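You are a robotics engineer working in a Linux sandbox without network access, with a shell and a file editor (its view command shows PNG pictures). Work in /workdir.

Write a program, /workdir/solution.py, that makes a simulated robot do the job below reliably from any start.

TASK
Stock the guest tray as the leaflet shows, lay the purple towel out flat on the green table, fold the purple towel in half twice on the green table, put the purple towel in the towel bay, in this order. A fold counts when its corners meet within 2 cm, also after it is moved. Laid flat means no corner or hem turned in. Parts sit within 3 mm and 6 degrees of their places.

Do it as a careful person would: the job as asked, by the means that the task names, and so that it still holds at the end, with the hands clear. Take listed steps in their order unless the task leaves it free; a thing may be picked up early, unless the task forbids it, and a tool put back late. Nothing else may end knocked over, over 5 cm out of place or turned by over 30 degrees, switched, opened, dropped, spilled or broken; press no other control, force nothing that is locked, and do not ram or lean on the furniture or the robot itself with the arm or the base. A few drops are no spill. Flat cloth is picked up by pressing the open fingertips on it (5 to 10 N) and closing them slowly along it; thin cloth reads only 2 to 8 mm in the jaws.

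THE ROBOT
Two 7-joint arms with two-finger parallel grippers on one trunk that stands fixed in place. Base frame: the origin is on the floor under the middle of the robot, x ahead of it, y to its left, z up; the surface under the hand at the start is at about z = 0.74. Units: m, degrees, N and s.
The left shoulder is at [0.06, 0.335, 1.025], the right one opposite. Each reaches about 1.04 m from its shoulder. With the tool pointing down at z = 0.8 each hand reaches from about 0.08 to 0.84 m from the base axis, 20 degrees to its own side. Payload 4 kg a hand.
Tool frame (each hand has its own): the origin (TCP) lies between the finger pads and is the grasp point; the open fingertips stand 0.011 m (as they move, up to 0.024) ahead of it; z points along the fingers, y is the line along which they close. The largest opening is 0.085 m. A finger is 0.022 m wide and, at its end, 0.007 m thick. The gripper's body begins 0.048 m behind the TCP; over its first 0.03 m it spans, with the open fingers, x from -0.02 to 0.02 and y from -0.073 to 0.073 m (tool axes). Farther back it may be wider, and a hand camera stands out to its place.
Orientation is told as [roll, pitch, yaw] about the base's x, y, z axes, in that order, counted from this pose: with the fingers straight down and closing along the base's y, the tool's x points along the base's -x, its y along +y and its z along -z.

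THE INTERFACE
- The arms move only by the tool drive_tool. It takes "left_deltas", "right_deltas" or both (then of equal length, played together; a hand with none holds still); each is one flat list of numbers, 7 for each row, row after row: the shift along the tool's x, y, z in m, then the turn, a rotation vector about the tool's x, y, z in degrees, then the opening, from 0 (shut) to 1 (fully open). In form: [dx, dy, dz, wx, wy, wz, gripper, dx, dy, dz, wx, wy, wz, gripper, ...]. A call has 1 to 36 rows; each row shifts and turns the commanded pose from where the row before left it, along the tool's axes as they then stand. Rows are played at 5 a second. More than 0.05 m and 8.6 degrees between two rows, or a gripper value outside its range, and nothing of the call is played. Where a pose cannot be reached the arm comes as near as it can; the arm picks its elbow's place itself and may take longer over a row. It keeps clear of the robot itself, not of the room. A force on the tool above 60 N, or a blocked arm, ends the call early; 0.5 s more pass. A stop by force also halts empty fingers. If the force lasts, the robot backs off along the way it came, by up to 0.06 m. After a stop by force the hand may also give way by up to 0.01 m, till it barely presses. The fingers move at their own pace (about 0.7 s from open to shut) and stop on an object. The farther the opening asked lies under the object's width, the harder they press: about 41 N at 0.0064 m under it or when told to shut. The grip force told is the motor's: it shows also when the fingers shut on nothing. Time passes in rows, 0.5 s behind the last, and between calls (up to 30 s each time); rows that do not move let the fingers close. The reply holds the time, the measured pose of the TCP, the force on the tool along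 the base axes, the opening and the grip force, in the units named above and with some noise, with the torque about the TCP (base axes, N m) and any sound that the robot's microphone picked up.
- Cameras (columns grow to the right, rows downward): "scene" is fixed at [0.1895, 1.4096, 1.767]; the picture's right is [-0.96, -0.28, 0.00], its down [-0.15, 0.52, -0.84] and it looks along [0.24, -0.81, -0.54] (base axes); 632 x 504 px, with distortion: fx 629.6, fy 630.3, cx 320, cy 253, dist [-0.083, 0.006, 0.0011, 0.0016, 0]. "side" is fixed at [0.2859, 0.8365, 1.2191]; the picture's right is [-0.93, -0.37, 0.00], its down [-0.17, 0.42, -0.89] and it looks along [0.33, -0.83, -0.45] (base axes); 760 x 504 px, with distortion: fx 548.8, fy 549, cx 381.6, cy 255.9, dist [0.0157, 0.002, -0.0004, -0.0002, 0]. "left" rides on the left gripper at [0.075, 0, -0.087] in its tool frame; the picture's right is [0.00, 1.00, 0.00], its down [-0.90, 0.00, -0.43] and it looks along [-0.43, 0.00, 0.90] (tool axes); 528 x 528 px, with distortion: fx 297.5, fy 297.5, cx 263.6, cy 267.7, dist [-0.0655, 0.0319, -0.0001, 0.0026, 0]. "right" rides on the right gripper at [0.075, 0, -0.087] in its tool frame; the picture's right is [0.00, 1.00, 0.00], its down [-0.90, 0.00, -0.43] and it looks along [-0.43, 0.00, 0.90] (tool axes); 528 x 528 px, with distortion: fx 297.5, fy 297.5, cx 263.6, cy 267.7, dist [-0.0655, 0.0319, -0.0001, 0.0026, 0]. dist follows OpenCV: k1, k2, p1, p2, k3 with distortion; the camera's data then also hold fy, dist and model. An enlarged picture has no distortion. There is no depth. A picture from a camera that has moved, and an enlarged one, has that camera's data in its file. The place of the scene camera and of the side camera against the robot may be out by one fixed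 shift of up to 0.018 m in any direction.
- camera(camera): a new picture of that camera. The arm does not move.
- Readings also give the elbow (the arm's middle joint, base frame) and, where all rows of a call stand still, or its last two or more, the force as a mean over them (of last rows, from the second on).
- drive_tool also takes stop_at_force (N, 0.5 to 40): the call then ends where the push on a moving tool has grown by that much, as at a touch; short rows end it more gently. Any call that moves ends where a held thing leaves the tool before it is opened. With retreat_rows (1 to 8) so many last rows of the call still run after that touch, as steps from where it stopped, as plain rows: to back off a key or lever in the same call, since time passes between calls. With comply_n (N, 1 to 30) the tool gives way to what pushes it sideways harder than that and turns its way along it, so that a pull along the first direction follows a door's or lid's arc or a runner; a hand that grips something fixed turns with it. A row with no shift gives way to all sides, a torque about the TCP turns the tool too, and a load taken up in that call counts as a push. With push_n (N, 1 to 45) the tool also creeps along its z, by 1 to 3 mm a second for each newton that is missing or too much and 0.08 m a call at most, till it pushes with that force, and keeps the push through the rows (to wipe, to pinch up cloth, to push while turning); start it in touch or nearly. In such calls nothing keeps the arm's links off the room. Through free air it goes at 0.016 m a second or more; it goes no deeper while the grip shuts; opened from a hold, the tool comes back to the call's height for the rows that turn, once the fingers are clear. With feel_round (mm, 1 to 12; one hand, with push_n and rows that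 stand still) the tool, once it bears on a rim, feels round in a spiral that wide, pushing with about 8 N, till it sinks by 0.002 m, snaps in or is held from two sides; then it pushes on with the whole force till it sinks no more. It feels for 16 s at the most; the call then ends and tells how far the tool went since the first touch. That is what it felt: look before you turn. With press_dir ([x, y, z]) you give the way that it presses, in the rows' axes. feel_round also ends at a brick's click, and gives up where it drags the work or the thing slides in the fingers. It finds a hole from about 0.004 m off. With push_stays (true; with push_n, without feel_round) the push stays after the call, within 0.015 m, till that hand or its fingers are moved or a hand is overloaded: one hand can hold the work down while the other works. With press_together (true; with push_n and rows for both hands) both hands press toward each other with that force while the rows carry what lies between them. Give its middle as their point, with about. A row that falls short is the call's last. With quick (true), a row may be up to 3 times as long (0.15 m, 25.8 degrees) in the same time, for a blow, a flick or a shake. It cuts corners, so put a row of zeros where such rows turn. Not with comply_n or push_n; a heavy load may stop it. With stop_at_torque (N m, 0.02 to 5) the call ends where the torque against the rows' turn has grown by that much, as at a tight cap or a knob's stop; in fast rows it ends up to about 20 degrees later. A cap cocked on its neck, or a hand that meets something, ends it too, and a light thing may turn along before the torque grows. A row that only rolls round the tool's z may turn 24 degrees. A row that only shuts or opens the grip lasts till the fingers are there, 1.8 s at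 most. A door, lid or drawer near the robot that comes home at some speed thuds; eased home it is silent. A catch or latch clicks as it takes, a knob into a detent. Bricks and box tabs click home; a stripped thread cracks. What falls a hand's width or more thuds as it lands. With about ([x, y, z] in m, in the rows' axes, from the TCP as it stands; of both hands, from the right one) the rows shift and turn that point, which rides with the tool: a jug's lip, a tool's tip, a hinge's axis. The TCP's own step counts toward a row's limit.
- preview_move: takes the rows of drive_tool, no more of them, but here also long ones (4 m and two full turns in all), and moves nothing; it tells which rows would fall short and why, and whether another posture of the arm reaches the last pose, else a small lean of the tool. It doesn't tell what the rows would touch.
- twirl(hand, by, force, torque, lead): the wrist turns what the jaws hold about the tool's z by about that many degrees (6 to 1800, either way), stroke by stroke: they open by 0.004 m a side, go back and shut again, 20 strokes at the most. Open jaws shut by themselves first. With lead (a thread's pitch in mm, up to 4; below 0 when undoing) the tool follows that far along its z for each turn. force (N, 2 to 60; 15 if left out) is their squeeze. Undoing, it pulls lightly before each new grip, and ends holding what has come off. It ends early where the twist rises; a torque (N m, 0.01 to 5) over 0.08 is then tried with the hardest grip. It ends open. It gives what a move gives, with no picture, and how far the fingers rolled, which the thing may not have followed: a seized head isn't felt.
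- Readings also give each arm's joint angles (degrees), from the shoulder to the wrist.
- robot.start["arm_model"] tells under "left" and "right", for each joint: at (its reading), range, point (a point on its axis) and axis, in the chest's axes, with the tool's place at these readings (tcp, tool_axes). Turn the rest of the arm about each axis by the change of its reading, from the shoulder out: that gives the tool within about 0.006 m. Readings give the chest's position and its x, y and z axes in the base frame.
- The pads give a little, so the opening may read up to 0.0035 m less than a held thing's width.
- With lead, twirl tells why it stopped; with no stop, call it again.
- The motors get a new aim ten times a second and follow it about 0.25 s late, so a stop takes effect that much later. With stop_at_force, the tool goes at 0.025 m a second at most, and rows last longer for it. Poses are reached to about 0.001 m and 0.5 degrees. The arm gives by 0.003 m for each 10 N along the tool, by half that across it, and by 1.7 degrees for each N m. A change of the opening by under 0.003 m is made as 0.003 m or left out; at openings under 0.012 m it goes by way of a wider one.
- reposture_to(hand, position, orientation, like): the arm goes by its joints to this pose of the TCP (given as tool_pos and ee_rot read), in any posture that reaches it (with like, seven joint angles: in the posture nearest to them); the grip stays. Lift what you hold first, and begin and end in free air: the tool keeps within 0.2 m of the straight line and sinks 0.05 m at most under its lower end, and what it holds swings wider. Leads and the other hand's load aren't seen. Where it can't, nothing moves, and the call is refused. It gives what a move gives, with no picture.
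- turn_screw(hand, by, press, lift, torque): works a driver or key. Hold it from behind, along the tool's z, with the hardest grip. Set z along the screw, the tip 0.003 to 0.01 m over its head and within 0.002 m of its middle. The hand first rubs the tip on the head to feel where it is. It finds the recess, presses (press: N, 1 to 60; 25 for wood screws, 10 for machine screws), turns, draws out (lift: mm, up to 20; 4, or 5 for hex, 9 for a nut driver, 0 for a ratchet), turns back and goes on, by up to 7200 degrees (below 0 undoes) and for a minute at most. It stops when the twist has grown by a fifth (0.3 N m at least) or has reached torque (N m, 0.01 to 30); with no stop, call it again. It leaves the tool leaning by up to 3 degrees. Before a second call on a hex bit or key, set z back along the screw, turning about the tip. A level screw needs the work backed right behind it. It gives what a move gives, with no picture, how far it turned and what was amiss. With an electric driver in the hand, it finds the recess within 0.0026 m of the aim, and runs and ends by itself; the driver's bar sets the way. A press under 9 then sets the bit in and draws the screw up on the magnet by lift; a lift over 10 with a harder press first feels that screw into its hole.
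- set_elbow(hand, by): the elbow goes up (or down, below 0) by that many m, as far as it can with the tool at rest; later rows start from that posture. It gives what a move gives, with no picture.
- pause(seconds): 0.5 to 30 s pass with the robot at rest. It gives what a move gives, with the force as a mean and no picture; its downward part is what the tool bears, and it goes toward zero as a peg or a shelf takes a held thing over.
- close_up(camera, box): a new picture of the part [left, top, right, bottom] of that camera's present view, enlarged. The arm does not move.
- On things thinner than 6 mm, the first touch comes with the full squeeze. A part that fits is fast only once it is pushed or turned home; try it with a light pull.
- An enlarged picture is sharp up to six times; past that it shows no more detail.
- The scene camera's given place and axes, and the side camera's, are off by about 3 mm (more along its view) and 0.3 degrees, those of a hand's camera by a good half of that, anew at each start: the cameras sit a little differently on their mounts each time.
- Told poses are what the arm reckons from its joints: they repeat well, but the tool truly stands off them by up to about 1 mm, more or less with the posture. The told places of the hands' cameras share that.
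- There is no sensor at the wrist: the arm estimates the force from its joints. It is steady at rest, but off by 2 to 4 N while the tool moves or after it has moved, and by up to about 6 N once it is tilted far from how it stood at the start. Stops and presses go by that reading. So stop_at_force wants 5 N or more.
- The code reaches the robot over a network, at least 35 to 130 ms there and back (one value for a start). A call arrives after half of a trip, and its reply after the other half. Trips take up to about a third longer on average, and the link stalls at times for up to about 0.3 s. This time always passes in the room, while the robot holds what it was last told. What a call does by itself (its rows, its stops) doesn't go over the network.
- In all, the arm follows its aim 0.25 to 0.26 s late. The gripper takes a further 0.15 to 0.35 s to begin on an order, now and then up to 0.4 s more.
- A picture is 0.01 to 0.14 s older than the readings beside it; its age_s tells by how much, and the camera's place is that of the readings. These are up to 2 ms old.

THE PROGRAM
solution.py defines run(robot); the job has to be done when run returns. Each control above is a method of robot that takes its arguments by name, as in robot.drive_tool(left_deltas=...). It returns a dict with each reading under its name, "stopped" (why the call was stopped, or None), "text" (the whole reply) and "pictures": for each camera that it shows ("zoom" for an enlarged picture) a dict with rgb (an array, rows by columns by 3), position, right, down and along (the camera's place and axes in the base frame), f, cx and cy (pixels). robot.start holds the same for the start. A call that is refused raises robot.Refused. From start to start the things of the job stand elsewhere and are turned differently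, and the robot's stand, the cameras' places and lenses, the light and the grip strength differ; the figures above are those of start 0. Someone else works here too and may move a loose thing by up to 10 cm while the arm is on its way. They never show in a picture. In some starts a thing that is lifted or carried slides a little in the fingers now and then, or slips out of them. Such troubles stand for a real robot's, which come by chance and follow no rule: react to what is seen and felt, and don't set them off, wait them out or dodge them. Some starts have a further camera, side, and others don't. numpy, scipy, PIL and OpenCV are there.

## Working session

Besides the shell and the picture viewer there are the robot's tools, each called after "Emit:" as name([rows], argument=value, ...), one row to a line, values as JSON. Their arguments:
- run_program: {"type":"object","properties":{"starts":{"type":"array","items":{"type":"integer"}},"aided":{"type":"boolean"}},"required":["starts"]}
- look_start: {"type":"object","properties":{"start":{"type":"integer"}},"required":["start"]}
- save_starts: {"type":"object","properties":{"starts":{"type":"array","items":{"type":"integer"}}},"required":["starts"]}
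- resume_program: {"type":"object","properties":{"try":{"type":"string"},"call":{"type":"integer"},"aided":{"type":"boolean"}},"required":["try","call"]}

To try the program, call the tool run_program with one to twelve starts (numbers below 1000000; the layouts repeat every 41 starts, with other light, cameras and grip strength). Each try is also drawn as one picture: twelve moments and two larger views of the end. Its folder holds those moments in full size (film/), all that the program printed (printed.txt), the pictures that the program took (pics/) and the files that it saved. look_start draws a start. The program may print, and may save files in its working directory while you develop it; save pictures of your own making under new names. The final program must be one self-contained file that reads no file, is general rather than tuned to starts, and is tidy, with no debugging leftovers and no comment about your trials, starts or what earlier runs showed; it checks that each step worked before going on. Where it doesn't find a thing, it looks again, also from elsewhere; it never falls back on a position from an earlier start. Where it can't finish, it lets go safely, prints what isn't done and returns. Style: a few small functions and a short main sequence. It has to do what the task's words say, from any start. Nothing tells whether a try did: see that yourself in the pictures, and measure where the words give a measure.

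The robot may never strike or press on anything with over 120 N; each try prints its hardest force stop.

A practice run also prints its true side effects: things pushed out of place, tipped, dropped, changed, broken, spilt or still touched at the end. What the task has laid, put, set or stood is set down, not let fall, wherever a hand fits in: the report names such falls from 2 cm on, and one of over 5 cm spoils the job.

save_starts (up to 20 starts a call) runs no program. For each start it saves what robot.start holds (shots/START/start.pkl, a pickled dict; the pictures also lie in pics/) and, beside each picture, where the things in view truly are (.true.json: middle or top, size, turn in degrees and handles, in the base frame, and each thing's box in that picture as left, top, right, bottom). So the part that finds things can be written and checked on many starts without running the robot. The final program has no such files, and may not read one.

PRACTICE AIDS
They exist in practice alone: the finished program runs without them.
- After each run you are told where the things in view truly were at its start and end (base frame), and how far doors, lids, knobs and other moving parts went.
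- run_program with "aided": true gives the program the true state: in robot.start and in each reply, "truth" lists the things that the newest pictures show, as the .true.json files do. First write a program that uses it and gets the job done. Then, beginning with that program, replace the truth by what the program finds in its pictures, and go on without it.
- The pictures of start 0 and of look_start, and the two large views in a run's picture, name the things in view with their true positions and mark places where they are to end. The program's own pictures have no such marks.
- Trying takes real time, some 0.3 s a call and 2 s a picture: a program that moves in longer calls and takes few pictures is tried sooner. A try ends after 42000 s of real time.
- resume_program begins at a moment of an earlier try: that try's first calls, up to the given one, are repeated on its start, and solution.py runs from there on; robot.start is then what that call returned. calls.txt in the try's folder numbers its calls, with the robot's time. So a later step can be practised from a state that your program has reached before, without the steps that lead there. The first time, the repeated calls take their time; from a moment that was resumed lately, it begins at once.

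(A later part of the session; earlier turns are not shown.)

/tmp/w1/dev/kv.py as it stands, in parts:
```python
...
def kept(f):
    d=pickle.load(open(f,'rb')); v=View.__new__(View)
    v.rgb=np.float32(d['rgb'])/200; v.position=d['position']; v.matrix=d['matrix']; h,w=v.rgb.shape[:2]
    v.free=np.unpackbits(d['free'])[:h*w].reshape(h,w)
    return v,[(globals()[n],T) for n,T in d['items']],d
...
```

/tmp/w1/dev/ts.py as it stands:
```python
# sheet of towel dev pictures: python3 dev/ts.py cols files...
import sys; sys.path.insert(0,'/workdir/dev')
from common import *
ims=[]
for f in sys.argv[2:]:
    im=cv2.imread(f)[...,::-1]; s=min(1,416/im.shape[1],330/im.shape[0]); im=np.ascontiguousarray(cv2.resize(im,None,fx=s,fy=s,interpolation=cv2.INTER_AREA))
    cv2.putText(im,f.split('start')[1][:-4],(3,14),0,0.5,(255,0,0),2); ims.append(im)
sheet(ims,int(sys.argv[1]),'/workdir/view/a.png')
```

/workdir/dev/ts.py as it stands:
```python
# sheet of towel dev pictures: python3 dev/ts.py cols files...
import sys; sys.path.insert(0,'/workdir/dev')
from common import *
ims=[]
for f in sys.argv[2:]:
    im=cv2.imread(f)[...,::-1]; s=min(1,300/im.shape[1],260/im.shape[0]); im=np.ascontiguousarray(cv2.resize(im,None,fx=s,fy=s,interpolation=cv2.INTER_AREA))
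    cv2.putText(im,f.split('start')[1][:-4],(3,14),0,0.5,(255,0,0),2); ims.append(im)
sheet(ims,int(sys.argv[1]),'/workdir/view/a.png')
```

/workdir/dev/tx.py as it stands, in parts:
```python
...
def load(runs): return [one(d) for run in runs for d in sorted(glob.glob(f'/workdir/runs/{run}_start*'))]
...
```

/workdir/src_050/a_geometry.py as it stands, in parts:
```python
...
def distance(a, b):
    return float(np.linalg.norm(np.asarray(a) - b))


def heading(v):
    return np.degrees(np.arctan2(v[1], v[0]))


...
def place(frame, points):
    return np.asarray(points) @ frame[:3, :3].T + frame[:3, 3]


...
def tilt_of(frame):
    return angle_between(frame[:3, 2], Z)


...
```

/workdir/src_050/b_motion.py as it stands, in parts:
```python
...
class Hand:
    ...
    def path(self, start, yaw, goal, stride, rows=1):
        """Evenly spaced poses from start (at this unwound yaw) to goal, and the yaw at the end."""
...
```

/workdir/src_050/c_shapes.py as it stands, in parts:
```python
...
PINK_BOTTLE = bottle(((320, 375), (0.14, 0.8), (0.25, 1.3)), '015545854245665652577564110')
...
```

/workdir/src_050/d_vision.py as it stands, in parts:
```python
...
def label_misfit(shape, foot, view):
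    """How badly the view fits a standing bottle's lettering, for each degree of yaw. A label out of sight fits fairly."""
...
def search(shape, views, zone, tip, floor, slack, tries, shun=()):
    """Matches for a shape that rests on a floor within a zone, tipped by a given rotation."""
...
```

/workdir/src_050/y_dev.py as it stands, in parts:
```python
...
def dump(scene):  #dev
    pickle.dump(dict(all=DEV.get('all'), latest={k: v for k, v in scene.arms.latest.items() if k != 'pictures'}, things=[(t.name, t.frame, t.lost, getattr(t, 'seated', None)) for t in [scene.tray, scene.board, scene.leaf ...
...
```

```bash
cd /workdir; grep -h "label" runs/03[5-9]_*/log.txt runs/04*/log.txt 2>/dev/null | head -60; ls dev
```

```text
[206 371 1401] label [427.   15.6 740. ] yaw -151.0 tilt 0.0 TRUE err [-1.  -0.4 -0. ] yaw -96.0 tilt 0 z 0.783
[208 376 1415] label [426.6  16.3 740. ] yaw -94.0 tilt 0.0 TRUE err [-1.4  0.3 -0. ] yaw -96.0 tilt 0 z 0.783
[210 379 1422] label [426.4  15.8 740. ] yaw -95.0 tilt 0.0 TRUE err [-1.6 -0.2 -0. ] yaw -96.0 tilt 0 z 0.783
[243 439 1588] label [427.   15.7 740. ] yaw -146.0 tilt 0.0 TRUE err [-0.  -0.3 -0. ] yaw -90.0 tilt 0 z 0.783
[245 444 1600] label [426.   16.7 740. ] yaw -89.0 tilt 0.0 TRUE err [-1.   0.7 -0. ] yaw -90.0 tilt 0 z 0.783
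[247 447 1606] label [426.   16.3 740. ] yaw -90.0 tilt 0.0 TRUE err [-1.   0.3 -0. ] yaw -90.0 tilt 0 z 0.783
[276 506 1771] label [428.3  16.4 740. ] yaw 29.3 tilt 0.0 TRUE err [-0.7  0.4 -0. ] yaw 30.0 tilt 0 z 0.783
[276 465 1729] label [ 467.6 -118.9  740. ] yaw -114.0 tilt 0.0 TRUE err [-0.4  0.1 -0. ] yaw -113.0 tilt 0 z 0.783
[306 523 1909] label [ 463.4 -167.4  740. ] yaw 91.0 tilt 0.0 TRUE err [-0.6 -0.4 -0. ] yaw 17.0 tilt 0 z 0.783
[308 530 1926] label [ 464.5 -167.8  740. ] yaw 17.0 tilt 0.0 TRUE err [ 0.5 -0.8  0. ] yaw 17.0 tilt 0 z 0.783
[358 630 2240] label [ 464.7 -168.2  740. ] yaw -62.8 tilt 0.0 TRUE err [-0.3 -1.2  0. ] yaw -63.0 tilt 0 z 0.783
[388 695 2464] label [468.2 -80.9 740. ] yaw 33.6 tilt 0.0 TRUE err [ 0.2 -0.9 -0. ] yaw 36.0 tilt 0 z 0.783
[417 752 2623] label [ 464.9 -168.2  740. ] yaw 30.3 tilt 0.0 TRUE err [-0.1 -1.2  0. ] yaw 32.0 tilt 0 z 0.783
[446 808 2810] label [468.8 -79.7 740. ] yaw 34.4 tilt 0.0 TRUE err [-0.2 -0.7 -0. ] yaw 34.0 tilt 0 z 0.783
[218 393 1509] label [330.8 -31.7 740. ] yaw -104.0 tilt 0.0 TRUE err [-0.2  0.3  0. ] yaw -105.0 tilt 0 z 0.783
[251 449 1666] label [521.7  88.1 740. ] yaw -145.0 tilt 0.0 TRUE err [-0.3  1.1  0. ] yaw -90.0 tilt 0 z 0.783
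[253 455 1678] label [521.2  87.5 740. ] yaw -90.0 tilt 0.0 TRUE err [-0.8  0.5  0. ] yaw -90.0 tilt 0 z 0.783
[255 457 1685] label [521.1  87.6 740. ] yaw -91.0 tilt 0.0 TRUE err [-0.9  0.6  0. ] yaw -90.0 tilt 0 z 0.783
[229 396 1510] label [412.9  -7.8 740. ] yaw 1.0 tilt 0.0 TRUE err [ 0.9  0.2 -0. ] yaw -1.0 tilt 0 z 0.783
[261 450 1660] label [412.6  -7.2 740. ] yaw -148.0 tilt 0.0 TRUE err [ 1.6 -0.2 -0. ] yaw -91.0 tilt 0 z 0.783
[263 456 1672] label [411.6  -6.6 740. ] yaw 5.0 tilt 0.0 TRUE err [ 0.6  0.4 -0. ] yaw -91.0 tilt 0 z 0.783
[265 461 1684] label [412.3  -6.9 740. ] yaw -141.0 tilt 0.0 TRUE err [ 1.3  0.1 -0. ] yaw -91.0 tilt 0 z 0.783
[267 466 1697] label [411.7  -6.8 740. ] yaw -91.0 tilt 0.0 TRUE err [ 0.7  0.2 -0. ] yaw -91.0 tilt 0 z 0.783
[295 519 1841] label [412.2  -7.5 740. ] yaw 74.9 tilt 0.0 TRUE err [ 1.2 -0.5 -0. ] yaw 75.0 tilt 0 z 0.783
[324 569 1988] label [412.  -92.3 740. ] yaw 74.5 tilt 0.0 TRUE err [ 1.  -0.3 -0. ] yaw 75.0 tilt 0 z 0.783
[222 401 1540] label [ 420.3 -160.8  740. ] yaw -92.0 tilt 0.0 TRUE err [ 0.3 -0.8 -0. ] yaw -92.0 tilt 0 z 0.783
[266 499 1822] label [422.3 -62.9 740. ] yaw 111.0 tilt 0.0 TRUE err [ 0.3  0.1 -0. ] yaw 112.0 tilt 0 z 0.783
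[296 558 2007] label [ 420.1 -160.3  740. ] yaw 59.7 tilt 0.0 TRUE err [1.1 0.7 0. ] yaw 61.0 tilt 0 z 0.783
[325 614 2172] label [424.  -83.8 740. ] yaw 59.9 tilt 0.0 TRUE err [ 0.   0.2 -0. ] yaw 61.0 tilt 0 z 0.783
[355 673 2371] label [ 419.6 -159.1  740. ] yaw 60.7 tilt 0.0 TRUE err [ 0.6  0.9 -0. ] yaw 61.0 tilt 0 z 0.783
[380 721 2615] label [436.4 -60.5 740. ] yaw 155.4 tilt 0.0 TRUE err [  9.4  12.5 -26. ] yaw -137.0 tilt 0 z 0.809
[308 534 1846] label [380.2 -43.2 740. ] yaw -152.0 tilt 0.0 TRUE err [-0.8  0.8  0. ] yaw -95.0 tilt 0 z 0.783
[310 539 1858] label [380.1 -44.1 740. ] yaw -94.0 tilt 0.0 TRUE err [-0.9 -0.1  0. ] yaw -95.0 tilt 0 z 0.783
[312 542 1864] label [380.6 -43.7 740. ] yaw -96.0 tilt 0.0 TRUE err [-0.4  0.3  0. ] yaw -95.0 tilt 0 z 0.783
[344 598 2055] label [380.1 -43.4 740. ] yaw 77.0 tilt 0.0 TRUE err [0.1 0.6 0. ] yaw 78.0 tilt 0 z 0.783
[374 651 2221] label [380.  -43.4 740. ] yaw -16.6 tilt 0.0 TRUE err [0.  0.6 0. ] yaw -15.0 tilt 0 z 0.783
[1081 2030 6409] label [448.2 -31.5 740. ] yaw -89.0 tilt 0.0 TRUE err [ 0.2  0.5 -0. ] yaw -89.0 tilt 0 z 0.783
[1116 2103 6583] label [448.9 -32.  740. ] yaw -94.0 tilt 0.0 TRUE err [-0.1 -0.   0. ] yaw -94.0 tilt 0 z 0.783
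[229 408 1160] label [ 420.6 -160.9  740. ] yaw -57.0 tilt 0.0 TRUE err [ 0.6  0.1 -0. ] yaw -58.0 tilt 0 z 0.783
[262 471 1349] label [ 420.2 -161.   740. ] yaw -120.0 tilt 0.0 TRUE err [ 0.2 -0.  -0. ] yaw -130.0 tilt 0 z 0.783
[315 566 1652] label [ 420.7 -159.8  740. ] yaw 50.0 tilt 0.0 TRUE err [0.7 0.2 0. ] yaw 50.0 tilt 0 z 0.783
[225 390 1115] label [568.5 128.6 747. ] yaw -148.2 tilt 0.0 TRUE err [-0.5  0.6  0. ] yaw -93.0 tilt 0 z 0.79
[227 395 1128] label [568.2 128.5 747. ] yaw -92.2 tilt 0.0 TRUE err [-0.8  0.5  0. ] yaw -93.0 tilt 0 z 0.79
[229 398 1135] label [567.8 128.4 747. ] yaw -94.2 tilt 0.0 TRUE err [-1.2  0.4 -0. ] yaw -93.0 tilt 0 z 0.79
[249 433 1239] label [498.5 131.9 747. ] yaw -144.0 tilt 0.0 TRUE err [-0.5 -0.1  0. ] yaw -93.0 tilt 0 z 0.79
[251 439 1253] label [498.4 131.4 747. ] yaw 10.0 tilt 0.0 TRUE err [-0.6 -0.6  0. ] yaw -93.0 tilt 0 z 0.79
[253 446 1270] label [498.5 131.5 747. ] yaw -93.0 tilt 0.0 TRUE err [-0.5 -0.5  0. ] yaw -93.0 tilt 0 z 0.79
[247 420 1227] label [487.5 136.9 740. ] yaw -176.0 tilt 0.0 TRUE err [-0.5  0.9 -0. ] yaw -177.0 tilt 0 z 0.783
[298 501 1458] label [487.8 140.8 740. ] yaw 16.0 tilt 0.0 TRUE err [-0.2  0.8 -0. ] yaw 15.0 tilt 0 z 0.783
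[210 373 1000] label [515.2 140.5 747. ] yaw -151.9 tilt 0.0 TRUE err [0.2 0.5 0. ] yaw -90.0 tilt 0 z 0.79
[212 378 1011] label [514.6 140.1 747. ] yaw 0.1 tilt 0.0 TRUE err [-0.4  0.1  0. ] yaw -90.0 tilt 0 z 0.79
[214 383 1022] label [514.9 140.3 747. ] yaw -145.9 tilt 0.0 TRUE err [-0.1  0.3  0. ] yaw -90.0 tilt 0 z 0.79
[216 389 1032] label [514.8 140.2 747. ] yaw 7.1 tilt 0.0 TRUE err [-0.2  0.2  0. ] yaw -90.0 tilt 0 z 0.79
[375 648 1847] label [460.7 -96.8 740. ] yaw -85.0 tilt 0.0 TRUE err [-0.3  0.2  0. ] yaw -85.0 tilt 0 z 0.783
[438 774 2192] label [ 469.9 -100.3  748.7] yaw 138.6 tilt 6.8 TRUE err [0.8 1.6 8.4] yaw 43.0 tilt 180 z 0.783
[440 779 2202] label [ 464.9 -105.9  740. ] yaw -88.6 tilt 0.0 TRUE err [-4.1  1.1 -0. ] yaw 43.0 tilt 180 z 0.783
[443 786 2216] label [ 470.4 -107.2  745.5] yaw 61.4 tilt 0.0 TRUE err [ 1.4 -0.2  5.5] yaw 43.0 tilt 180 z 0.783
[445 793 2229] label [ 467.1 -100.1  746.8] yaw -138.8 tilt 6.6 TRUE err [-1.9  1.9  6.5] yaw 43.0 tilt 180 z 0.783
[500 899 2581] label [ 469.3 -135.8  740. ] yaw 120.0 tilt 0.0 TRUE err [0.3 0.2 0. ] yaw 122.0 tilt 0 z 0.783
[214 416 1173] label [488.   75.9 740. ] yaw -166.0 tilt 0.0 TRUE err [ 0.  -0.1 -0. ] yaw -109.0 tilt 0 z 0.783
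col.py
common.py
e1.py
e10.py
e11.py
e12.py
e13.py
e14.py
e15.py
e16.py
e2.py
e3.py
e4.py
e5.py
e6.py
e7.py
e8.py
e9.py
exp_base.py
f2.py
f3.py
fl.py
h_towel_old.py
kv.py
last.py
lib.py
ll.sh
mkexp.py
mkres.py
mkvar.py
ov.py
ps.py
rp.py
rs.py
s1.py
sh.sh
st.py
st2.py
st3.py
st4.py
sub.py
t1.py
t10.py
t11.py
t12.py
t13.py
t14.py
t15.py
t16.py
t17.py
t18.py
t19.py
t2.py
t20.py
t21.py
t22.py
t23.py
t24.py
t25.py
t26.py
t27.py
t28.py
t29.py
t3.py
t30.py
t31.py
t32.py
t33.py
t34.py
t35.py
t36.py
t37.py
t38.py
t39.py
t4.py
t40.py
t41.py
t42.py
t43.py
t44.py
t45.py
t46.py
t47.py
t48.py
t49.py
t5.py
t50.py
t51.py
t52.py
t53.py
t54.py
t55.py
t56.py
t6.py
t60.py
t61.py
t62.py
t63.py
t64.py
t7.py
t8.py
t9.py
tl.sh
ts.py
tx.py
tz.py
var.py
x_box.py
xl.sh
y_exp_023.py
y_exp_033.py
y_rel.py
```

```bash
cd /workdir; cat > dev/t70.py <<'E'
import re,glob,sys
for f in sorted(glob.glob('/workdir/runs/0[345]*/log.txt')):
    r=int(f.split('/')[3][:3])
    if r<int(sys.argv[1]): continue
    L=open(f).read().split('\n'); tray=None; last=None; out=[]
    for l in L:
        m=re.search(r'\] tray [\d.]+ \[.*?\] yaw (-?[\d.]+)',l)
        if m: tray=float(m[1])
        m=re.search(r'\] label \[.*?\] yaw (-?[\d.]+).*TRUE.*yaw (-?[\d.]+)',l)
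        if m: last=(round((float(m[1])-float(m[2])+180)%360-180,1), l.split()[0])
        m=re.search(r'\] check (shampoo|body wash).*TRUE.*yaw (-?[\d.]+)',l)
        if m: out.append((m[1][:4], last, round((float(m[2])-tray+180)%360-180,1)))
    if out: print(f.split('/')[3], out)
E
python3 dev/t70.py 37
```

```text
037_start26 [('sham', (-1.0, '[218'), 1.5), ('body', (0.0, '[251'), -0.6)]
037_start27 [('sham', (-1.0, '[237'), 1.0), ('body', (0.3, '[292'), 0.0)]
037_start36 [('sham', (0.0, '[278'), 1.0), ('body', (8.0, '[313'), -7.9)]
037_start39 [('sham', (0.0, '[233'), 0.4), ('body', (10.0, '[267'), -10.6)]
040_start28 [('sham', (2.0, '[229'), -1.5), ('body', (-1.0, '[266'), 1.4)]
040_start30 [('sham', (1.0, '[251'), 0.4), ('body', (-2.6, '[303'), 5.3)]
040_start31 [('sham', (0.0, '[214'), 1.0), ('body', (1.0, '[248'), 0.0)]
040_start33 [('sham', (-1.0, '[298'), 1.4), ('body', (0.0, '[331'), 0.3)]
040_start34 [('sham', (1.0, '[211'), -1.0), ('body', (0.0, '[243'), 0.0)]
040_start35 [('sham', (0.0, '[316'), 0.3), ('body', (1.0, '[348'), 0.0)]
040_start40 [('sham', (0.0, '[256'), 0.5), ('body', (9.0, '[288'), -8.6)]
041_start1 [('sham', (1.0, '[230'), -0.8), ('body', (2.0, '[263'), -1.8)]
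041_start12 [('sham', (-2.0, '[212'), 0.6), ('body', (2.0, '[246'), -1.4)]
041_start14 [('sham', (-1.0, '[232'), 0.8), ('body', (1.0, '[265'), -1.1)]
041_start16 [('sham', (0.0, '[259'), -0.1), ('body', (1.0, '[316'), -2.2)]
041_start17 [('sham', (0.0, '[234'), 0.3), ('body', (3.0, '[267'), -2.7)]
041_start6 [('sham', (1.0, '[210'), 0.3), ('body', (0.0, '[234'), 0.2)]
041_start9 [('sham', (-1.0, '[238'), 0.5), ('body', (1.0, '[272'), -0.6)]
042_start18 [('sham', (0.0, '[336'), -0.5), ('body', (0.0, '[412'), -0.4)]
042_start19 [('sham', (-2.0, '[346'), 2.1), ('body', (2.0, '[379'), -1.8)]
042_start21 [('sham', (-1.0, '[344'), 0.2), ('body', (-1.0, '[435'), 1.3)]
042_start23 [('sham', (0.0, '[387'), 1.1), ('body', (0.0, '[421'), 1.2)]
042_start25 [('sham', (0.0, '[388'), -0.4), ('body', (0.0, '[451'), -0.4)]
```

```bash
cd /workdir; cat dev/lib.py; cat dev/sub.py; ls runs/042_start18 | head -40; ls runs/044_start161/pics | wc -l; du -sh runs; df -h /workdir | tail -1
```

```text
import sys,glob,types
sys.path.insert(0,'/workdir/dev')
from common import load,truth,sheet,label
import pickle, time
exec(''.join(open(f).read() for f in sorted(glob.glob('/workdir/src/*.py'))))
np.set_printoptions(precision=4,suppress=True,linewidth=200)
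def draw(view,items,scale=2,crop=None,im=None):
    im=cv2.resize(np.uint8(np.clip(view.rgb,0,1)*255),None,fx=scale,fy=scale,interpolation=cv2.INTER_CUBIC)
    for shape,frame in items:
        p,n,r=outline(shape,frame,view)
        for (u,v),s in zip(view.project(p),view.sees(p)):
            if abs(u)<2000 and abs(v)<2000: cv2.circle(im,(int(round((u+.5)*scale-.5)),int(round((v+.5)*scale-.5))),1 if scale>2 else 0,(255,0,0) if s else (0,0,255),-1)
    if crop is not None:
        c,h=crop; u,v=(view.project(c)*scale).astype(int); h=int(h*scale)
        im=cv2.copyMakeBorder(im,h,h,h,h,cv2.BORDER_CONSTANT); u=np.clip(u,0,im.shape[1]-2*h); v=np.clip(v,0,im.shape[0]-2*h); im=im[v:v+2*h,u:u+2*h]
    return im
def balance(v,g=None):
    g=np.float32((0.6,0.75,0.66)/v.table_colour()) if g is None else g
    v.rgb=v.rgb*g; return g
def show(T): 
    return '%s yaw %.2f tilt %.2f'%(np.round(T[:3,3]*1000,2),heading(T[:3,0]),angle_between(T[:3,2],Z))
def toolof(d,h): return pose(d[h+'_tool_pos'],Rotation.from_euler('xyz',d[h+'_ee_rot'],degrees=True).as_matrix()@DOWN)
def survey_views(s,run='013'):
    P=pickle.load(open(f'runs/{run}_start{s}/survey.pkl','rb')); d=load(s); V={}
    for h in('left','right'):
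        shots=[(d['pictures'][h],toolof(d,h),JAWS)]+[(p,p['tool'],p['width']) for p in P if p['hand']==h]
        m=camera_mount(shots); g=(0.6,0.75,0.66)/np.median([View(*x,m).table_colour() for x in shots],0)
        V[h]=[View(*x,m,g) for x in shots]; V[h+'m']=m
    return V
NAMES={'green rinsing cup':CUP,'green cup lid':LID,'toothbrush box':BOX,'white soap dish':DISH,'yellow soap bar':SOAP,'shampoo bottle':BLUE_BOTTLE,'body wash bottle':PINK_BOTTLE,'guest tray':TRAY,'leaflet':LEAFLET}
class FakeRobot:
    class Refused(Exception): pass
def loadscene(f):
    d=pickle.load(open(f,'rb')); r=FakeRobot(); r.start=d['latest']; sc=Scene(Arms(r))
    for t,(n,F,lost,seated) in zip([sc.tray,sc.board,sc.leaflet,*sc.parts],d['things']):
        t.frame,t.lost=F,lost
        if seated is not None: t.seated=seated
    sc.holders=[Thing('holder',HOLDER,F) for F in d['holders']]
    N=GRID.shape[0]*GRID.shape[1]; sc.table,sc.bare,sc.towel=[np.unpackbits(m)[:N].reshape(GRID.shape[:2])>0 for m in d['maps']]
    sc.mounts={h:d['mounts'][h.name] for h in sc.arms.hands}; sc.balances={h:d['balances'][h.name] for h in sc.arms.hands}
    return sc
import json
def run_view(d,sc,f):
    """View from a run's saved picture; f = basename like 041_left"""
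    h=f.split('_')[1]; hand=getattr(sc.arms,h); s=int(d.rstrip('/').split('start')[-1])
    def cam(p): return pose(p['position'],np.array([p['right'],p['down'],p['along']]).T)
    p=json.load(open(f'{d}/pics/{f}.json')); p['rgb']=cv2.imread(f'{d}/pics/{f}.png')[...,::-1].copy()
    p0=json.load(open(f'{d}/pics/000_{h}.json'))
    s0=load(s); rel=inverse(cam(s0['pictures'][h]))@toolof(s0,h)
    return View(p,cam(p)@rel,JAWS,sc.mounts[hand],sc.balances[hand])
def sub(p,a,b):
    p='/workdir/src/'+p; s=open(p).read(); assert s.count(a)==1,(p,a,s.count(a)); open(p,'w').write(s.replace(a,b))
def func(p,name,new):
    """replace a top-level def (or method when name is indented)"""
    import re
    p='/workdir/src/'+p; s=open(p).read(); ind=len(name)-len(name.lstrip())
    m=re.search(r'^%sdef %s\(.*\n(?:(?:%s.*|\s*)\n)*'%(' '*ind,name.strip(),' '*(ind+1)),s+'\n',re.M); assert m,(p,name)
    body=m.group(0); tail=body[len(body.rstrip('\n')):]
    open(p,'w').write((s[:m.start()]+(new.strip('\n')+tail if new.strip() else '')+s[m.end():]).rstrip('\n')+'\n')
calls.txt
film
film.png
log.txt
pics
printed.txt
s014.pkl
s046.pkl
s127.pkl
s165.pkl
s248.pkl
s269.pkl
s321.pkl
s392.pkl
solution.py
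t433_look.jpg
t441_look.jpg
t450_look.jpg
t462_look.jpg
t477_look.jpg
t488_stowed.jpg
v017_cup_close.pkl
v022_cup_relay.pkl
v028_cup_close.pkl
v050_cup_close.pkl
v055_cup_seat.pkl
v057_cup_seat.pkl
v065_cup_check0.pkl
v065_cup_check1.pkl
v069_lid_close.pkl
v074_lid_relay.pkl
v080_lid_close.pkl
v085_lid_seat.pkl
v087_lid_seat.pkl
v095_lid_check0.pkl
v095_lid_check1.pkl
v099_toothbrushbox_close.pkl
v105_toothbrushbox_relay.pkl
v111_toothbrushbox_close.pkl
v131_toothbrushbox_close.pkl
206
9.1G	runs
/dev/vda        252G   11G   71G  14% /
```

```bash
cd /workdir; cat dev/kv.py; grep -l label_misfit dev/*.py; cat dev/t52.py 2>/dev/null | head -40
```

```text
# contact sheet of kept views: python3 dev/kv.py out.png scale file...
import sys; exec(open('/workdir/dev/lib.py').read())
def kept(f):
    d=pickle.load(open(f,'rb')); v=View.__new__(View)
    v.rgb=np.float32(d['rgb'])/200; v.position=d['position']; v.matrix=d['matrix']; h,w=v.rgb.shape[:2]
    v.free=np.unpackbits(d['free'])[:h*w].reshape(h,w)
    return v,[(globals()[n],T) for n,T in d['items']],d
if __name__=='__main__':
    out=sys.argv[1]; sc=float(sys.argv[2]); ims=[]
    for f in sys.argv[3:]:
        v,items,d=kept(f); im=draw(v,items,sc); cv2.putText(im,f.split('/',1)[1][:40],(4,14),0,0.45,(255,255,0),1); ims.append(im)
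    n=min(len(ims),int(1700//ims[0].shape[1]))
    while len(ims)%n: ims.append(ims[0]*0)
    cv2.imwrite(out,np.vstack([np.hstack(ims[i:i+n]) for i in range(0,len(ims),n)])[...,::-1])
import sys; sys.path.insert(0,'dev')
from t49 import *
cases=[('lid','lid','runs/042_start22/s065.pkl'),('lid','lid','runs/042_start22/s083.pkl'),('lid','lid','runs/042_start29/s094.pkl'),('cup','rinsing cup','runs/042_start23/s048.pkl'),('cup','rinsing cup',sorted(glob.glob('runs/036_start27/s0*.pkl'))[1]),('lid','lid',[f for f in sorted(glob.glob('runs/042_start25/s*.pkl')) if int(f[-7:-4])>96][0])]
rows=[]
for a,b,f in cases:
    sc,views,T=tour_views(f); p=[p for p in sc.parts if a in p.name][0]
    t=[t for t in T if b in t['name']][-1]; c=np.array(t['centre']); shape=p.shape.lit(turn(Y,t['tilt'])); print(f,t['centre'])
    zone = ndimage.binary_dilation(sc.table, iterations=6) & ~np.asarray(sc.leaflet.covers(GRID))
    pts=flat(GRID)+Z*c[2]; cells=shape.size.max()/CELL
    views=[v.without(o for o in sc.parts if o is not p and not o.lost) for v in views]
    row=[]
    for mode in (0,1,2):
        t0=time.time(); tot=0
        for v in views:
            col=v.coloured(shape.colour); px=v.project(pts)
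            d=np.array([cv2.GaussianBlur(sample(col*cv2.blur(e,(5,5)),px)*zone,(0,0),cells/3) for e in v.edges])
            tot=tot+(np.minimum(d[:4],d[4:]).max(0) if mode==0 else np.minimum(d[:4],d[4:]).mean(0) if mode==1 else d.min(0))
        den=tot/np.maximum(cv2.GaussianBlur(sum(v.sees(pts)*1.0 for v in views),(0,0),cells/3),1)
        peaks=(den==ndimage.maximum_filter(den,int(0.6*cells)))&(den>0.08*den.max()); C=pts[peaks][np.argsort(-den[peaks])]
        d=np.linalg.norm(C-c,axis=1); print('  ',mode,len(C),'rank',d.argmin(),round(d.min(),3),round(time.time()-t0,2))
        im=cv2.cvtColor(np.uint8(np.clip(den/den.max(),0,1)*255),cv2.COLOR_GRAY2BGR); ij=((c-GRID[0,0])/CELL).astype(int); cv2.circle(im,(int(ij[1]),int(ij[0])),14,(0,0,255),1)
        row.append(im[::-1,::-1])
    rows.append(np.hstack(row))
cv2.imwrite('view/a.png',np.vstack(rows))
```

```bash
cd /workdir; cat > dev/t71.py <<'E'
import sys; sys.path.insert(0,'/workdir/dev')
from kv import *
D=[]
for f in sorted(glob.glob('runs/0[34]*/v*_bodywash_*.pkl')+glob.glob('runs/0[34]*/v*_shampoo_*.pkl')):
    if int(f.split('/')[1][:3])<35 or 'check' in f: continue
    v,items,d=kept(f); shape,F=items[0]
    ts=[t for t in d.get('truth') or [] if t['name']==('body wash bottle' if 'bodywash' in f else 'shampoo bottle')]
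    if not ts or ts[0]['tilt']>3 or tilt_of(F)>3 or distance(ts[0]['centre'],place(F,shape.middle))>0.005: continue
    t=ts[0]; off=(heading(v.position-F[:3,3])-(t['yaw']-90)+180)%360-180
    if abs(off)>100: continue
    m=label_misfit(shape,F[:3,3],v); e=(m.argmin()-t['yaw']+180)%360-180
    D.append((f,shape is PINK_BOTTLE,t['yaw'],off,e,'close' if 'close' in f else 'held'))
pickle.dump(D,open('dev/labels.pkl','wb'))
for pink in (0,1):
  for kind in ('close','held'):
    print('pink' if pink else 'blue',kind)
    S=sorted([x for x in D if x[1]==pink and x[5]==kind],key=lambda x:abs(x[3]))
    print(' '.join('%d:%d'%(x[3],x[4]) for x in S))
E
python3 dev/t71.py
```

```text
blue close
0:0 0:0 0:-1 0:1 0:0 0:0 0:0 0:0 0:1 0:0 0:0 0:0 0:0 0:0 0:0 0:0 0:0 1:0 1:0 1:-1 -1:0 -1:1 1:-1 1:0 -1:0 -2:-1 -2:0 2:0 -5:0 9:0 12:0 13:-1 14:0 -14:-1 -16:-1 -16:0 20:0 -22:-2 23:-1 24:0 26:0 26:1 27:0 27:0 28:0 -28:-1 -28:0 -28:-1 -29:-2 -29:-1 -29:-3 -29:-1 -29:-1 -29:-1 30:1 30:0 -30:-1 31:0 31:0 31:0 -31:-2 31:0 32:1 32:1 32:0 33:0 33:0 33:0 34:1 34:0 35:0 38:1 39:1 40:0 40:0 41:0 41:1 41:0 41:0 42:0 45:0 48:-1 50:0 52:0 52:2 54:0 55:1 56:1 -57:-3 -57:0 57:0 57:1 58:0 59:0 60:0 62:1 62:1 63:-1 67:0 68:0 71:0 -75:-1 -80:-2 -83:-1 84:0 -84:0 -86:0 -88:-1 -88:0 -88:0 -90:0 91:1 91:0 -91:0 -93:-1 94:-1 -95:0 -96:-1 98:-2 -99:2 99:-1
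blue held
0:0 0:0 0:0 0:1 0:0 0:-1 0:-1 0:-1 0:1 0:-1 0:1 0:-1 0:0 0:-1 0:-1 0:1 0:1 0:0 0:0 0:0 0:0 0:0 0:0 0:1 0:0 0:2 0:0 0:0 0:0 0:1 0:-1 0:-2 0:1 -1:-1 -1:0 1:-1 1:1 -1:0 -1:0 -1:0 -1:0 -1:0 -1:1 -1:0 -1:-1 -2:-1 -2:-1 -2:-2 -2:-1 2:0 -2:-1 2:0 -9:-12 12:1 13:-1 14:3 14:0 -14:-16 15:14 -15:-17 -16:-18 -16:-3 22:1 23:2 25:25 25:24 26:2 27:1 27:1 28:0 29:1 30:0 30:0 31:1 32:1 32:1 33:1 34:40 34:1 37:2 37:1 38:1 38:1 39:0 40:0 40:0 41:0 45:0 48:0 52:0 -58:1 -59:-1 -66:-64 83:0
pink close
0:0 0:0 -1:0 1:0 1:1 1:1 -7:1 8:1 -9:0 10:1 14:2 -22:0 26:0 26:1 -28:0 -28:-1 -29:-1 -29:0 -29:0 -29:0 30:1 -30:-1 30:0 30:1 -30:0 -30:-1 30:0 -30:0 -30:0 -31:0 -31:0 31:0 -31:0 32:1 -32:-1 33:1 33:0 -33:-1 -34:-1 -34:0 34:1 34:0 35:0 35:1 -37:-1 38:1 38:0 41:0 41:1 -43:1 43:1 43:0 -43:-1 -44:1 -44:-1 44:0 -44:1 -44:0 44:0 -45:0 -45:-1 -45:0 -45:-1 -45:0 -45:0 -45:0 -45:0 46:1 -46:0 -46:0 -47:0 47:1 -48:-1 48:1 48:1 -49:0 51:1 51:2 -51:0 54:1 54:1 -55:-1 55:1 55:0 -57:-1 57:1 57:2 58:2 -58:-1 -58:-1 58:2 -59:-1 59:1 59:1 59:1 -59:0 60:2 -60:-2 60:2 -60:120 -61:-1 61:0 -61:-1 62:2 62:1 63:0 63:3 63:0 63:1 63:1 64:1 65:1 65:1 69:2 -71:109 73:-1 73:-2 -75:0 -75:0 -76:-1 -77:-1 -77:-1 -79:1 -80:4 -82:0 82:2 84:-2 -85:-1 -86:2 -87:0 -87:2 -87:1 -88:2 -92:3 -93:3 -94:-3
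pink held
0:-1 0:0 0:0 0:-1 -1:1 1:1 -1:-1 1:0 1:1 -2:-1 7:0 9:1 11:1 11:2 13:3 23:4 24:37 24:2 25:0 29:39 29:38 31:2 31:2 31:2 31:3 32:2 33:1 33:40 33:40 34:0 34:39 35:0 37:0 38:0 -42:-1 -43:0 -43:0 43:-1 43:2 43:0 44:43 -44:-2 -44:0 -45:0 -45:-1 -45:-1 -45:-1 45:2 -45:-1 -45:-1 -45:-1 -45:1 -45:0 -45:0 -45:1 -45:0 -45:-45 -46:-2 46:2 -46:-1 -46:-44 46:3 -46:1 -46:-2 -47:-1 -47:0 -47:0 -47:0 -47:0 -47:-1 49:2 -51:1 -52:-2 53:2 56:0 -56:-48 -56:-1 58:-1 -59:-1 -60:1 60:2 60:1 60:2 -60:-1 -60:-2 -60:-63 61:1 61:1 -61:0 -61:-1 62:2 -63:-62 -63:1 63:1 63:0 63:3 -64:-63 -68:-63 -68:-65 72:1 -74:-68 -75:1 -76:1 -77:-83 -77:-1 -77:-84 -77:0 77:4 -78:-2 90:-75 94:-77
```

```bash
cd /workdir; cat runs/044_start161/printed.txt; grep -n camera runs/044_start161/calls.txt | tail -32; ls runs/044_start161/pics | grep png | tail -34 | tr '\n' ' '; grep -n "body" -A14 runs/040_start30/log.txt | tail -50
```

```text
Trouble: the toothbrush box does not sit in its place
264:264 508.9 s camera
266:266 510.1 s camera
272:272 518.3 s camera
274:274 519.5 s camera
277:277 529.8 s camera
282:282 540.1 s camera
288:288 553.8 s camera
290:290 558.8 s camera
292:292 562.2 s camera
298:298 576.4 s camera
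300:300 577.8 s camera
306:306 585.8 s camera
308:308 587.1 s camera
310:310 589.7 s camera
311:311 589.8 s camera
318:318 607.1 s camera
319:319 607.2 s camera
327:327 631.3 s camera
328:328 631.3 s camera
330:330 633.8 s camera
336:336 650.0 s camera
337:337 650.0 s camera
339:339 651.3 s camera
340:340 651.4 s camera
343:343 657.4 s camera
349:349 672.2 s camera
351:351 675.5 s camera
352:352 675.6 s camera
354:354 676.9 s camera
355:355 676.9 s camera
358:358 682.9 s camera
366:366 706.0 s camera
296_right.png 298_right.png 304_right.png 307_right.png 313_right.png 315_right.png 318_left.png 324_left.png 330_right.png 332_right.png 334_right.png 341_right.png 343_right.png 349_right.png 351_right.png 353_left.png 354_right.png 362_left.png 363_right.png 371_left.png 372_right.png 374_right.png 381_left.png 382_right.png 384_left.png 385_right.png 388_left.png 394_right.png 396_left.png 397_right.png 399_left.png 400_right.png 404_right.png 412_right.png 112-[160 327 1004] tray 0.92 [ 641.4 -502.9  740.1] yaw -55.1 tilt 0.0 moved [0, 5]
113-[160 327 1004]    corners 1 6
114-[162 334 1037] lowered toothbrush box 2.2 [ 0.1  1.3 -2.3] r[-0.1 -0.2 -0.1] [-1.9, -1.9, 1.2] [-1.9, 64.8, 23.1, 27.9, -10.3, 78.4, -43.8]
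115-[163 336 1047]   again 1.9
116-[168 340 1063] check seated/free 0.81 0.82
--
191:[269 526 1548] update body wash 1.09 [444.7 396.2 760.1] yaw -19.0 tilt 96.5
192:[269 526 1548] relay body wash left 3.82 [ 424. -216.  740.] yaw -15.0 tilt 0.0 grip [-14.5   0.   66.4] yaw 180.0 tilt 135.0
193:[273 538 1573] close body wash [np.float64(0.89), np.float64(0.68)] [447.4 396.6 756.1] yaw -166.7 tilt 91.0
194-[273 538 1573]   level 0.89 [447.4 396.5 755. ] yaw -92.8 tilt 90.0 TRUE err [ 0.3 -0.6  0. ] yaw -2.0 tilt 90 z 0.755
195:[276 544 1586] grip body wash 0.03 0.0292 16.5 [-0.5 -0.4 -0. ] r[ 0. -0. -0.] [-30.1, 59.0, 19.5, 88.5, -45.1, 80.2, 165.4]
196-[278 552 1615] stopped: the left hand fell short []
197-[278 552 1615] Trouble: Trouble('the left hand fell short')
198:[279 557 1627] stopped: the left hand fell short ["left hand out of reach, approached as far as the arm can: row 6 (row 6: the arm would meet the robot's body; short by 0.011 m and 2.0 degrees)"]
199:[281 560 1644] in hand body wash 0.86 [-1.3 -0.1  1.1] r[-0.  -0.3 -0. ] | slid 0.89 [-1.6  0.2  2.2] r[-0.1  0.4  0.1]
200-[281 560 1644]    exp TRUE err [-1.8  0.1 -0. ] yaw -22.0 tilt 3 z 0.805 fit [-0.3  0.   0.1] y slid [ 1.1  0.2 -0.4] y
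201-[283 564 1655] set down 0.6 [-0.1, 2.7, -1.5]
202-[299 582 1718] update tray 0.91 [ 638.5 -503.5  740.2] yaw -55.5 tilt 0.2
203-[299 582 1718] update board 0.91 [558.4 287.6 738.9] yaw 86.1 tilt 0.3
204:[299 582 1719] update body wash 0.88 [ 423.  -218.4  737.4] yaw -0.6 tilt 0.6
205:[303 592 1745] close body wash [np.float64(0.84), np.float64(0.67)] [ 426.7 -217.1  740.5] yaw -4.1 tilt 0.4
206-[303 592 1745]   level 0.84 [ 426.7 -216.5  740. ] yaw -4.0 tilt 0.0 TRUE err [ 0.7 -0.5  0. ] yaw -23.0 tilt 0 z 0.783
207-[303 592 1745] label [ 426.7 -216.5  740. ] yaw -25.6 tilt 0.0 TRUE err [ 0.7 -0.5  0. ] yaw -23.0 tilt 0 z 0.783
208:[303 592 1745] seat body wash 1.87 grip [ 2.9 -5.  73.1] yaw -60.0 tilt 165.0
209:[305 594 1752] close body wash [np.float64(0.86), np.float64(0.66)] [ 426.6 -216.6  740. ] yaw -27.4 tilt 0.3
210-[305 594 1752]   level 0.86 [ 426.4 -216.4  740. ] yaw -28.4 tilt 0.0 TRUE err [ 0.4 -0.4  0. ] yaw -23.0 tilt 0 z 0.783
211:[308 599 1767] grip body wash 0.03 0.0297 16.5 [ 0.  -0.4 -0.6] r[ 0.3 -0.2 -0.5] [-10.9, 33.1, -20.3, 118.6, -8.8, 29.5, -83.8]
212:[310 606 1798] in hand body wash 0.81 [ 1.3 -0.  -0.4] r[-0.   0.3  0. ] | slid 0.81 [ 1.3 -0.   0.2] r[-0.   0.9  0. ]
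213-[310 606 1798]    exp TRUE err [ 0.6 -0.3  1.1] yaw -50.0 tilt 1 z 0.824 fit [ 0.1 -1.4  1.1] y slid [ 0.4 -0.8  0.6] y
214-[310 606 1798] tray 0.89 [ 640.6 -503.4  740.1] yaw -55.4 tilt 0.2 moved [21, 1]
215:[312 608 1806] in hand body wash 0.8 [-0.   0.1  0. ] r[-0.   0.1  0. ] | slid 0.8 [-0.1  0.1  0.5] r[-0.   0.5  0. ]
216-[312 608 1806]    exp TRUE err [-0.4 -1.1  1.4] yaw -50.0 tilt 1 z 0.816 fit [-0.4 -1.   1.3] y slid [-0.2 -0.5  0.9] y
217-[312 608 1806] tray 0.91 [ 640.5 -502.9  739.9] yaw -55.3 tilt 0.0 moved [-1, 3]
218:[315 614 1836] lowered body wash 1.3 [-0.7 -0.4 -1.1] r[ 0.2 -0.   0.1] [-1.5, 1.1, 0.2] [-25.7, 68.2, -8.4, 34.1, -8.1, 77.1, -91.1]
219-[320 617 1855] check seated/free 0.83 0.84
220:[320 617 1855] check body wash 0.83 [1, 2, 8] 0.2 TRUE err [ 0.1 -1.8  0.8] yaw -50.0 tilt 0 z 0.788
221-[323 624 1878] TOWEL look [[700, 67], [456, 121], [448, -170], [641, -234]] [249 290 203 307] 0.0601
222-[323 624 1878]    true [[700, 69, 743], [455, 125, 744], [450, -167, 743], [646, -225, 758]] 0.62 0.783
223-[323 624 1878] flat spot 0.034 [552. -56. 740.] yaw 0.0 tilt 0.0
224-[326 632 1939] TOWEL pinched [('left', 0.0048, [-2.7, 0.2, 6.6], array([0.5027, 0.0584, 0.7671]), np.float64(0.0427), [42.2, 45.7, 15.1, 96.7, -15.2, 34.8, 71.9]), ('right', 0.0044, [-2.3, 1.0, 7.5], array([ 0.4903, -0.1539,  0.7667]), np.float64(0.0429), [-1.1, 48.0, -37.8, 106.9, 51.7, 38.6, 20.0])]
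225-[326 632 1939]    true [[700, 69, 743], [472, 104, 754], [490, -169, 744], [646, -225, 758]] 0.57 0.781
226-[327 635 1977] TOWEL laid 
227-[327 635 1977]    true [[700, 69, 743], [415, 84, 772], [442, -206, 755], [645, -225, 759]] 0.72 0.787
228-[328 640 2020] TOWEL let go 
229-[328 640 2020]    true [[700, 69, 743], [396, 99, 743], [412, -209, 743], [645, -225, 759]] 0.82 0.781
230-[331 642 2028] TOWEL look [[700, 67], [395, 98], [410, -214], [645, -233]] [306 312 235 304] 0.0793
231-[331 642 2028]    true [[700, 69, 743], [396, 99, 743], [412, -209, 743], [645, -225, 759]] 0.82 0.781
232-[331 642 2029] flat spot 0.034 [552. -56. 740.] yaw 0.0 tilt 0.0
233-[334 650 2093] TOWEL pinched [('left', 0.0064, [-1.8, -0.6, 7.1], array([0.4405, 0.078 , 0.7679]), np.float64(0.0463), [44.9, 40.8, 14.4, 109.0, -14.7, 27.9, 66.0]), ('right', 0.0044, [0.9, 3.0, 6.4], array([ 0.4542, -0.1894,  0.769 ]), np.float64(0.048), [-5.3, 44.2, -37.7, 116.1, 55.0, 33.4, 22.1])]
234-[334 650 2093]    true [[700, 69, 743], [440, 97, 743], [456, -205, 747], [646, -225, 759]] 0.74 0.782
```

```bash
cd /workdir; python3 dev/ts.py 4 $(for n in 324_left 330_right 332_right 334_right 341_right 343_right 349_right 351_right; do echo runs/044_start161/pics/$n.png; done); python3 - <<'E'
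import pickle
D=pickle.load(open('/workdir/dev/labels.pkl','rb'))
print([(d[0][5:],int(d[3]),int(d[4])) for d in D if abs(d[4])>8][:50])
E
```

```text
[('035_start0/v257_bodywash_relay.pkl', -46, -44), ('035_start10/v271_shampoo_relay.pkl', -66, -64), ('035_start10/v336_bodywash_seat.pkl', 33, 40), ('035_start10/v338_bodywash_relay.pkl', 33, 40), ('035_start10/v369_bodywash_relay.pkl', -64, -63), ('035_start10/v398_bodywash_relay.pkl', -60, -63), ('035_start10/v427_bodywash_relay.pkl', -63, -62), ('035_start15/v269_bodywash_close.pkl', -71, 109), ('035_start15/v275_bodywash_seat.pkl', 94, -77), ('035_start15/v278_bodywash_relay.pkl', 90, -75), ('035_start15/v307_bodywash_relay.pkl', -77, -84), ('035_start15/v336_bodywash_relay.pkl', -77, -83), ('035_start20/v302_shampoo_relay.pkl', 34, 40), ('035_start24/v1075_shampoo_relay.pkl', 15, 14), ('036_start10/v266_bodywash_seat.pkl', 29, 39), ('036_start10/v268_bodywash_seat.pkl', 29, 38), ('036_start15/v266_bodywash_close.pkl', -60, 120), ('036_start2/v236_shampoo_seat.pkl', -16, -18), ('036_start3/v197_shampoo_seat.pkl', 25, 24), ('036_start3/v199_shampoo_seat.pkl', 25, 25), ('037_start36/v286_shampoo_seat.pkl', -15, -17), ('037_start36/v288_shampoo_seat.pkl', -14, -16), ('040_start30/v245_shampoo_relay.pkl', -9, -12), ('040_start30/v281_bodywash_relay.pkl', -68, -63), ('040_start30/v310_bodywash_seat.pkl', 24, 37), ('040_start34/v237_bodywash_relay.pkl', 34, 39), ('040_start34/v253_bodywash_seat.pkl', -45, -45), ('041_start14/v259_bodywash_relay.pkl', 44, 43), ('041_start17/v275_bodywash_seat.pkl', -56, -48), ('042_start21/v394_bodywash_relay.pkl', -68, -65), ('042_start21/v429_bodywash_relay.pkl', -74, -68)]
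```

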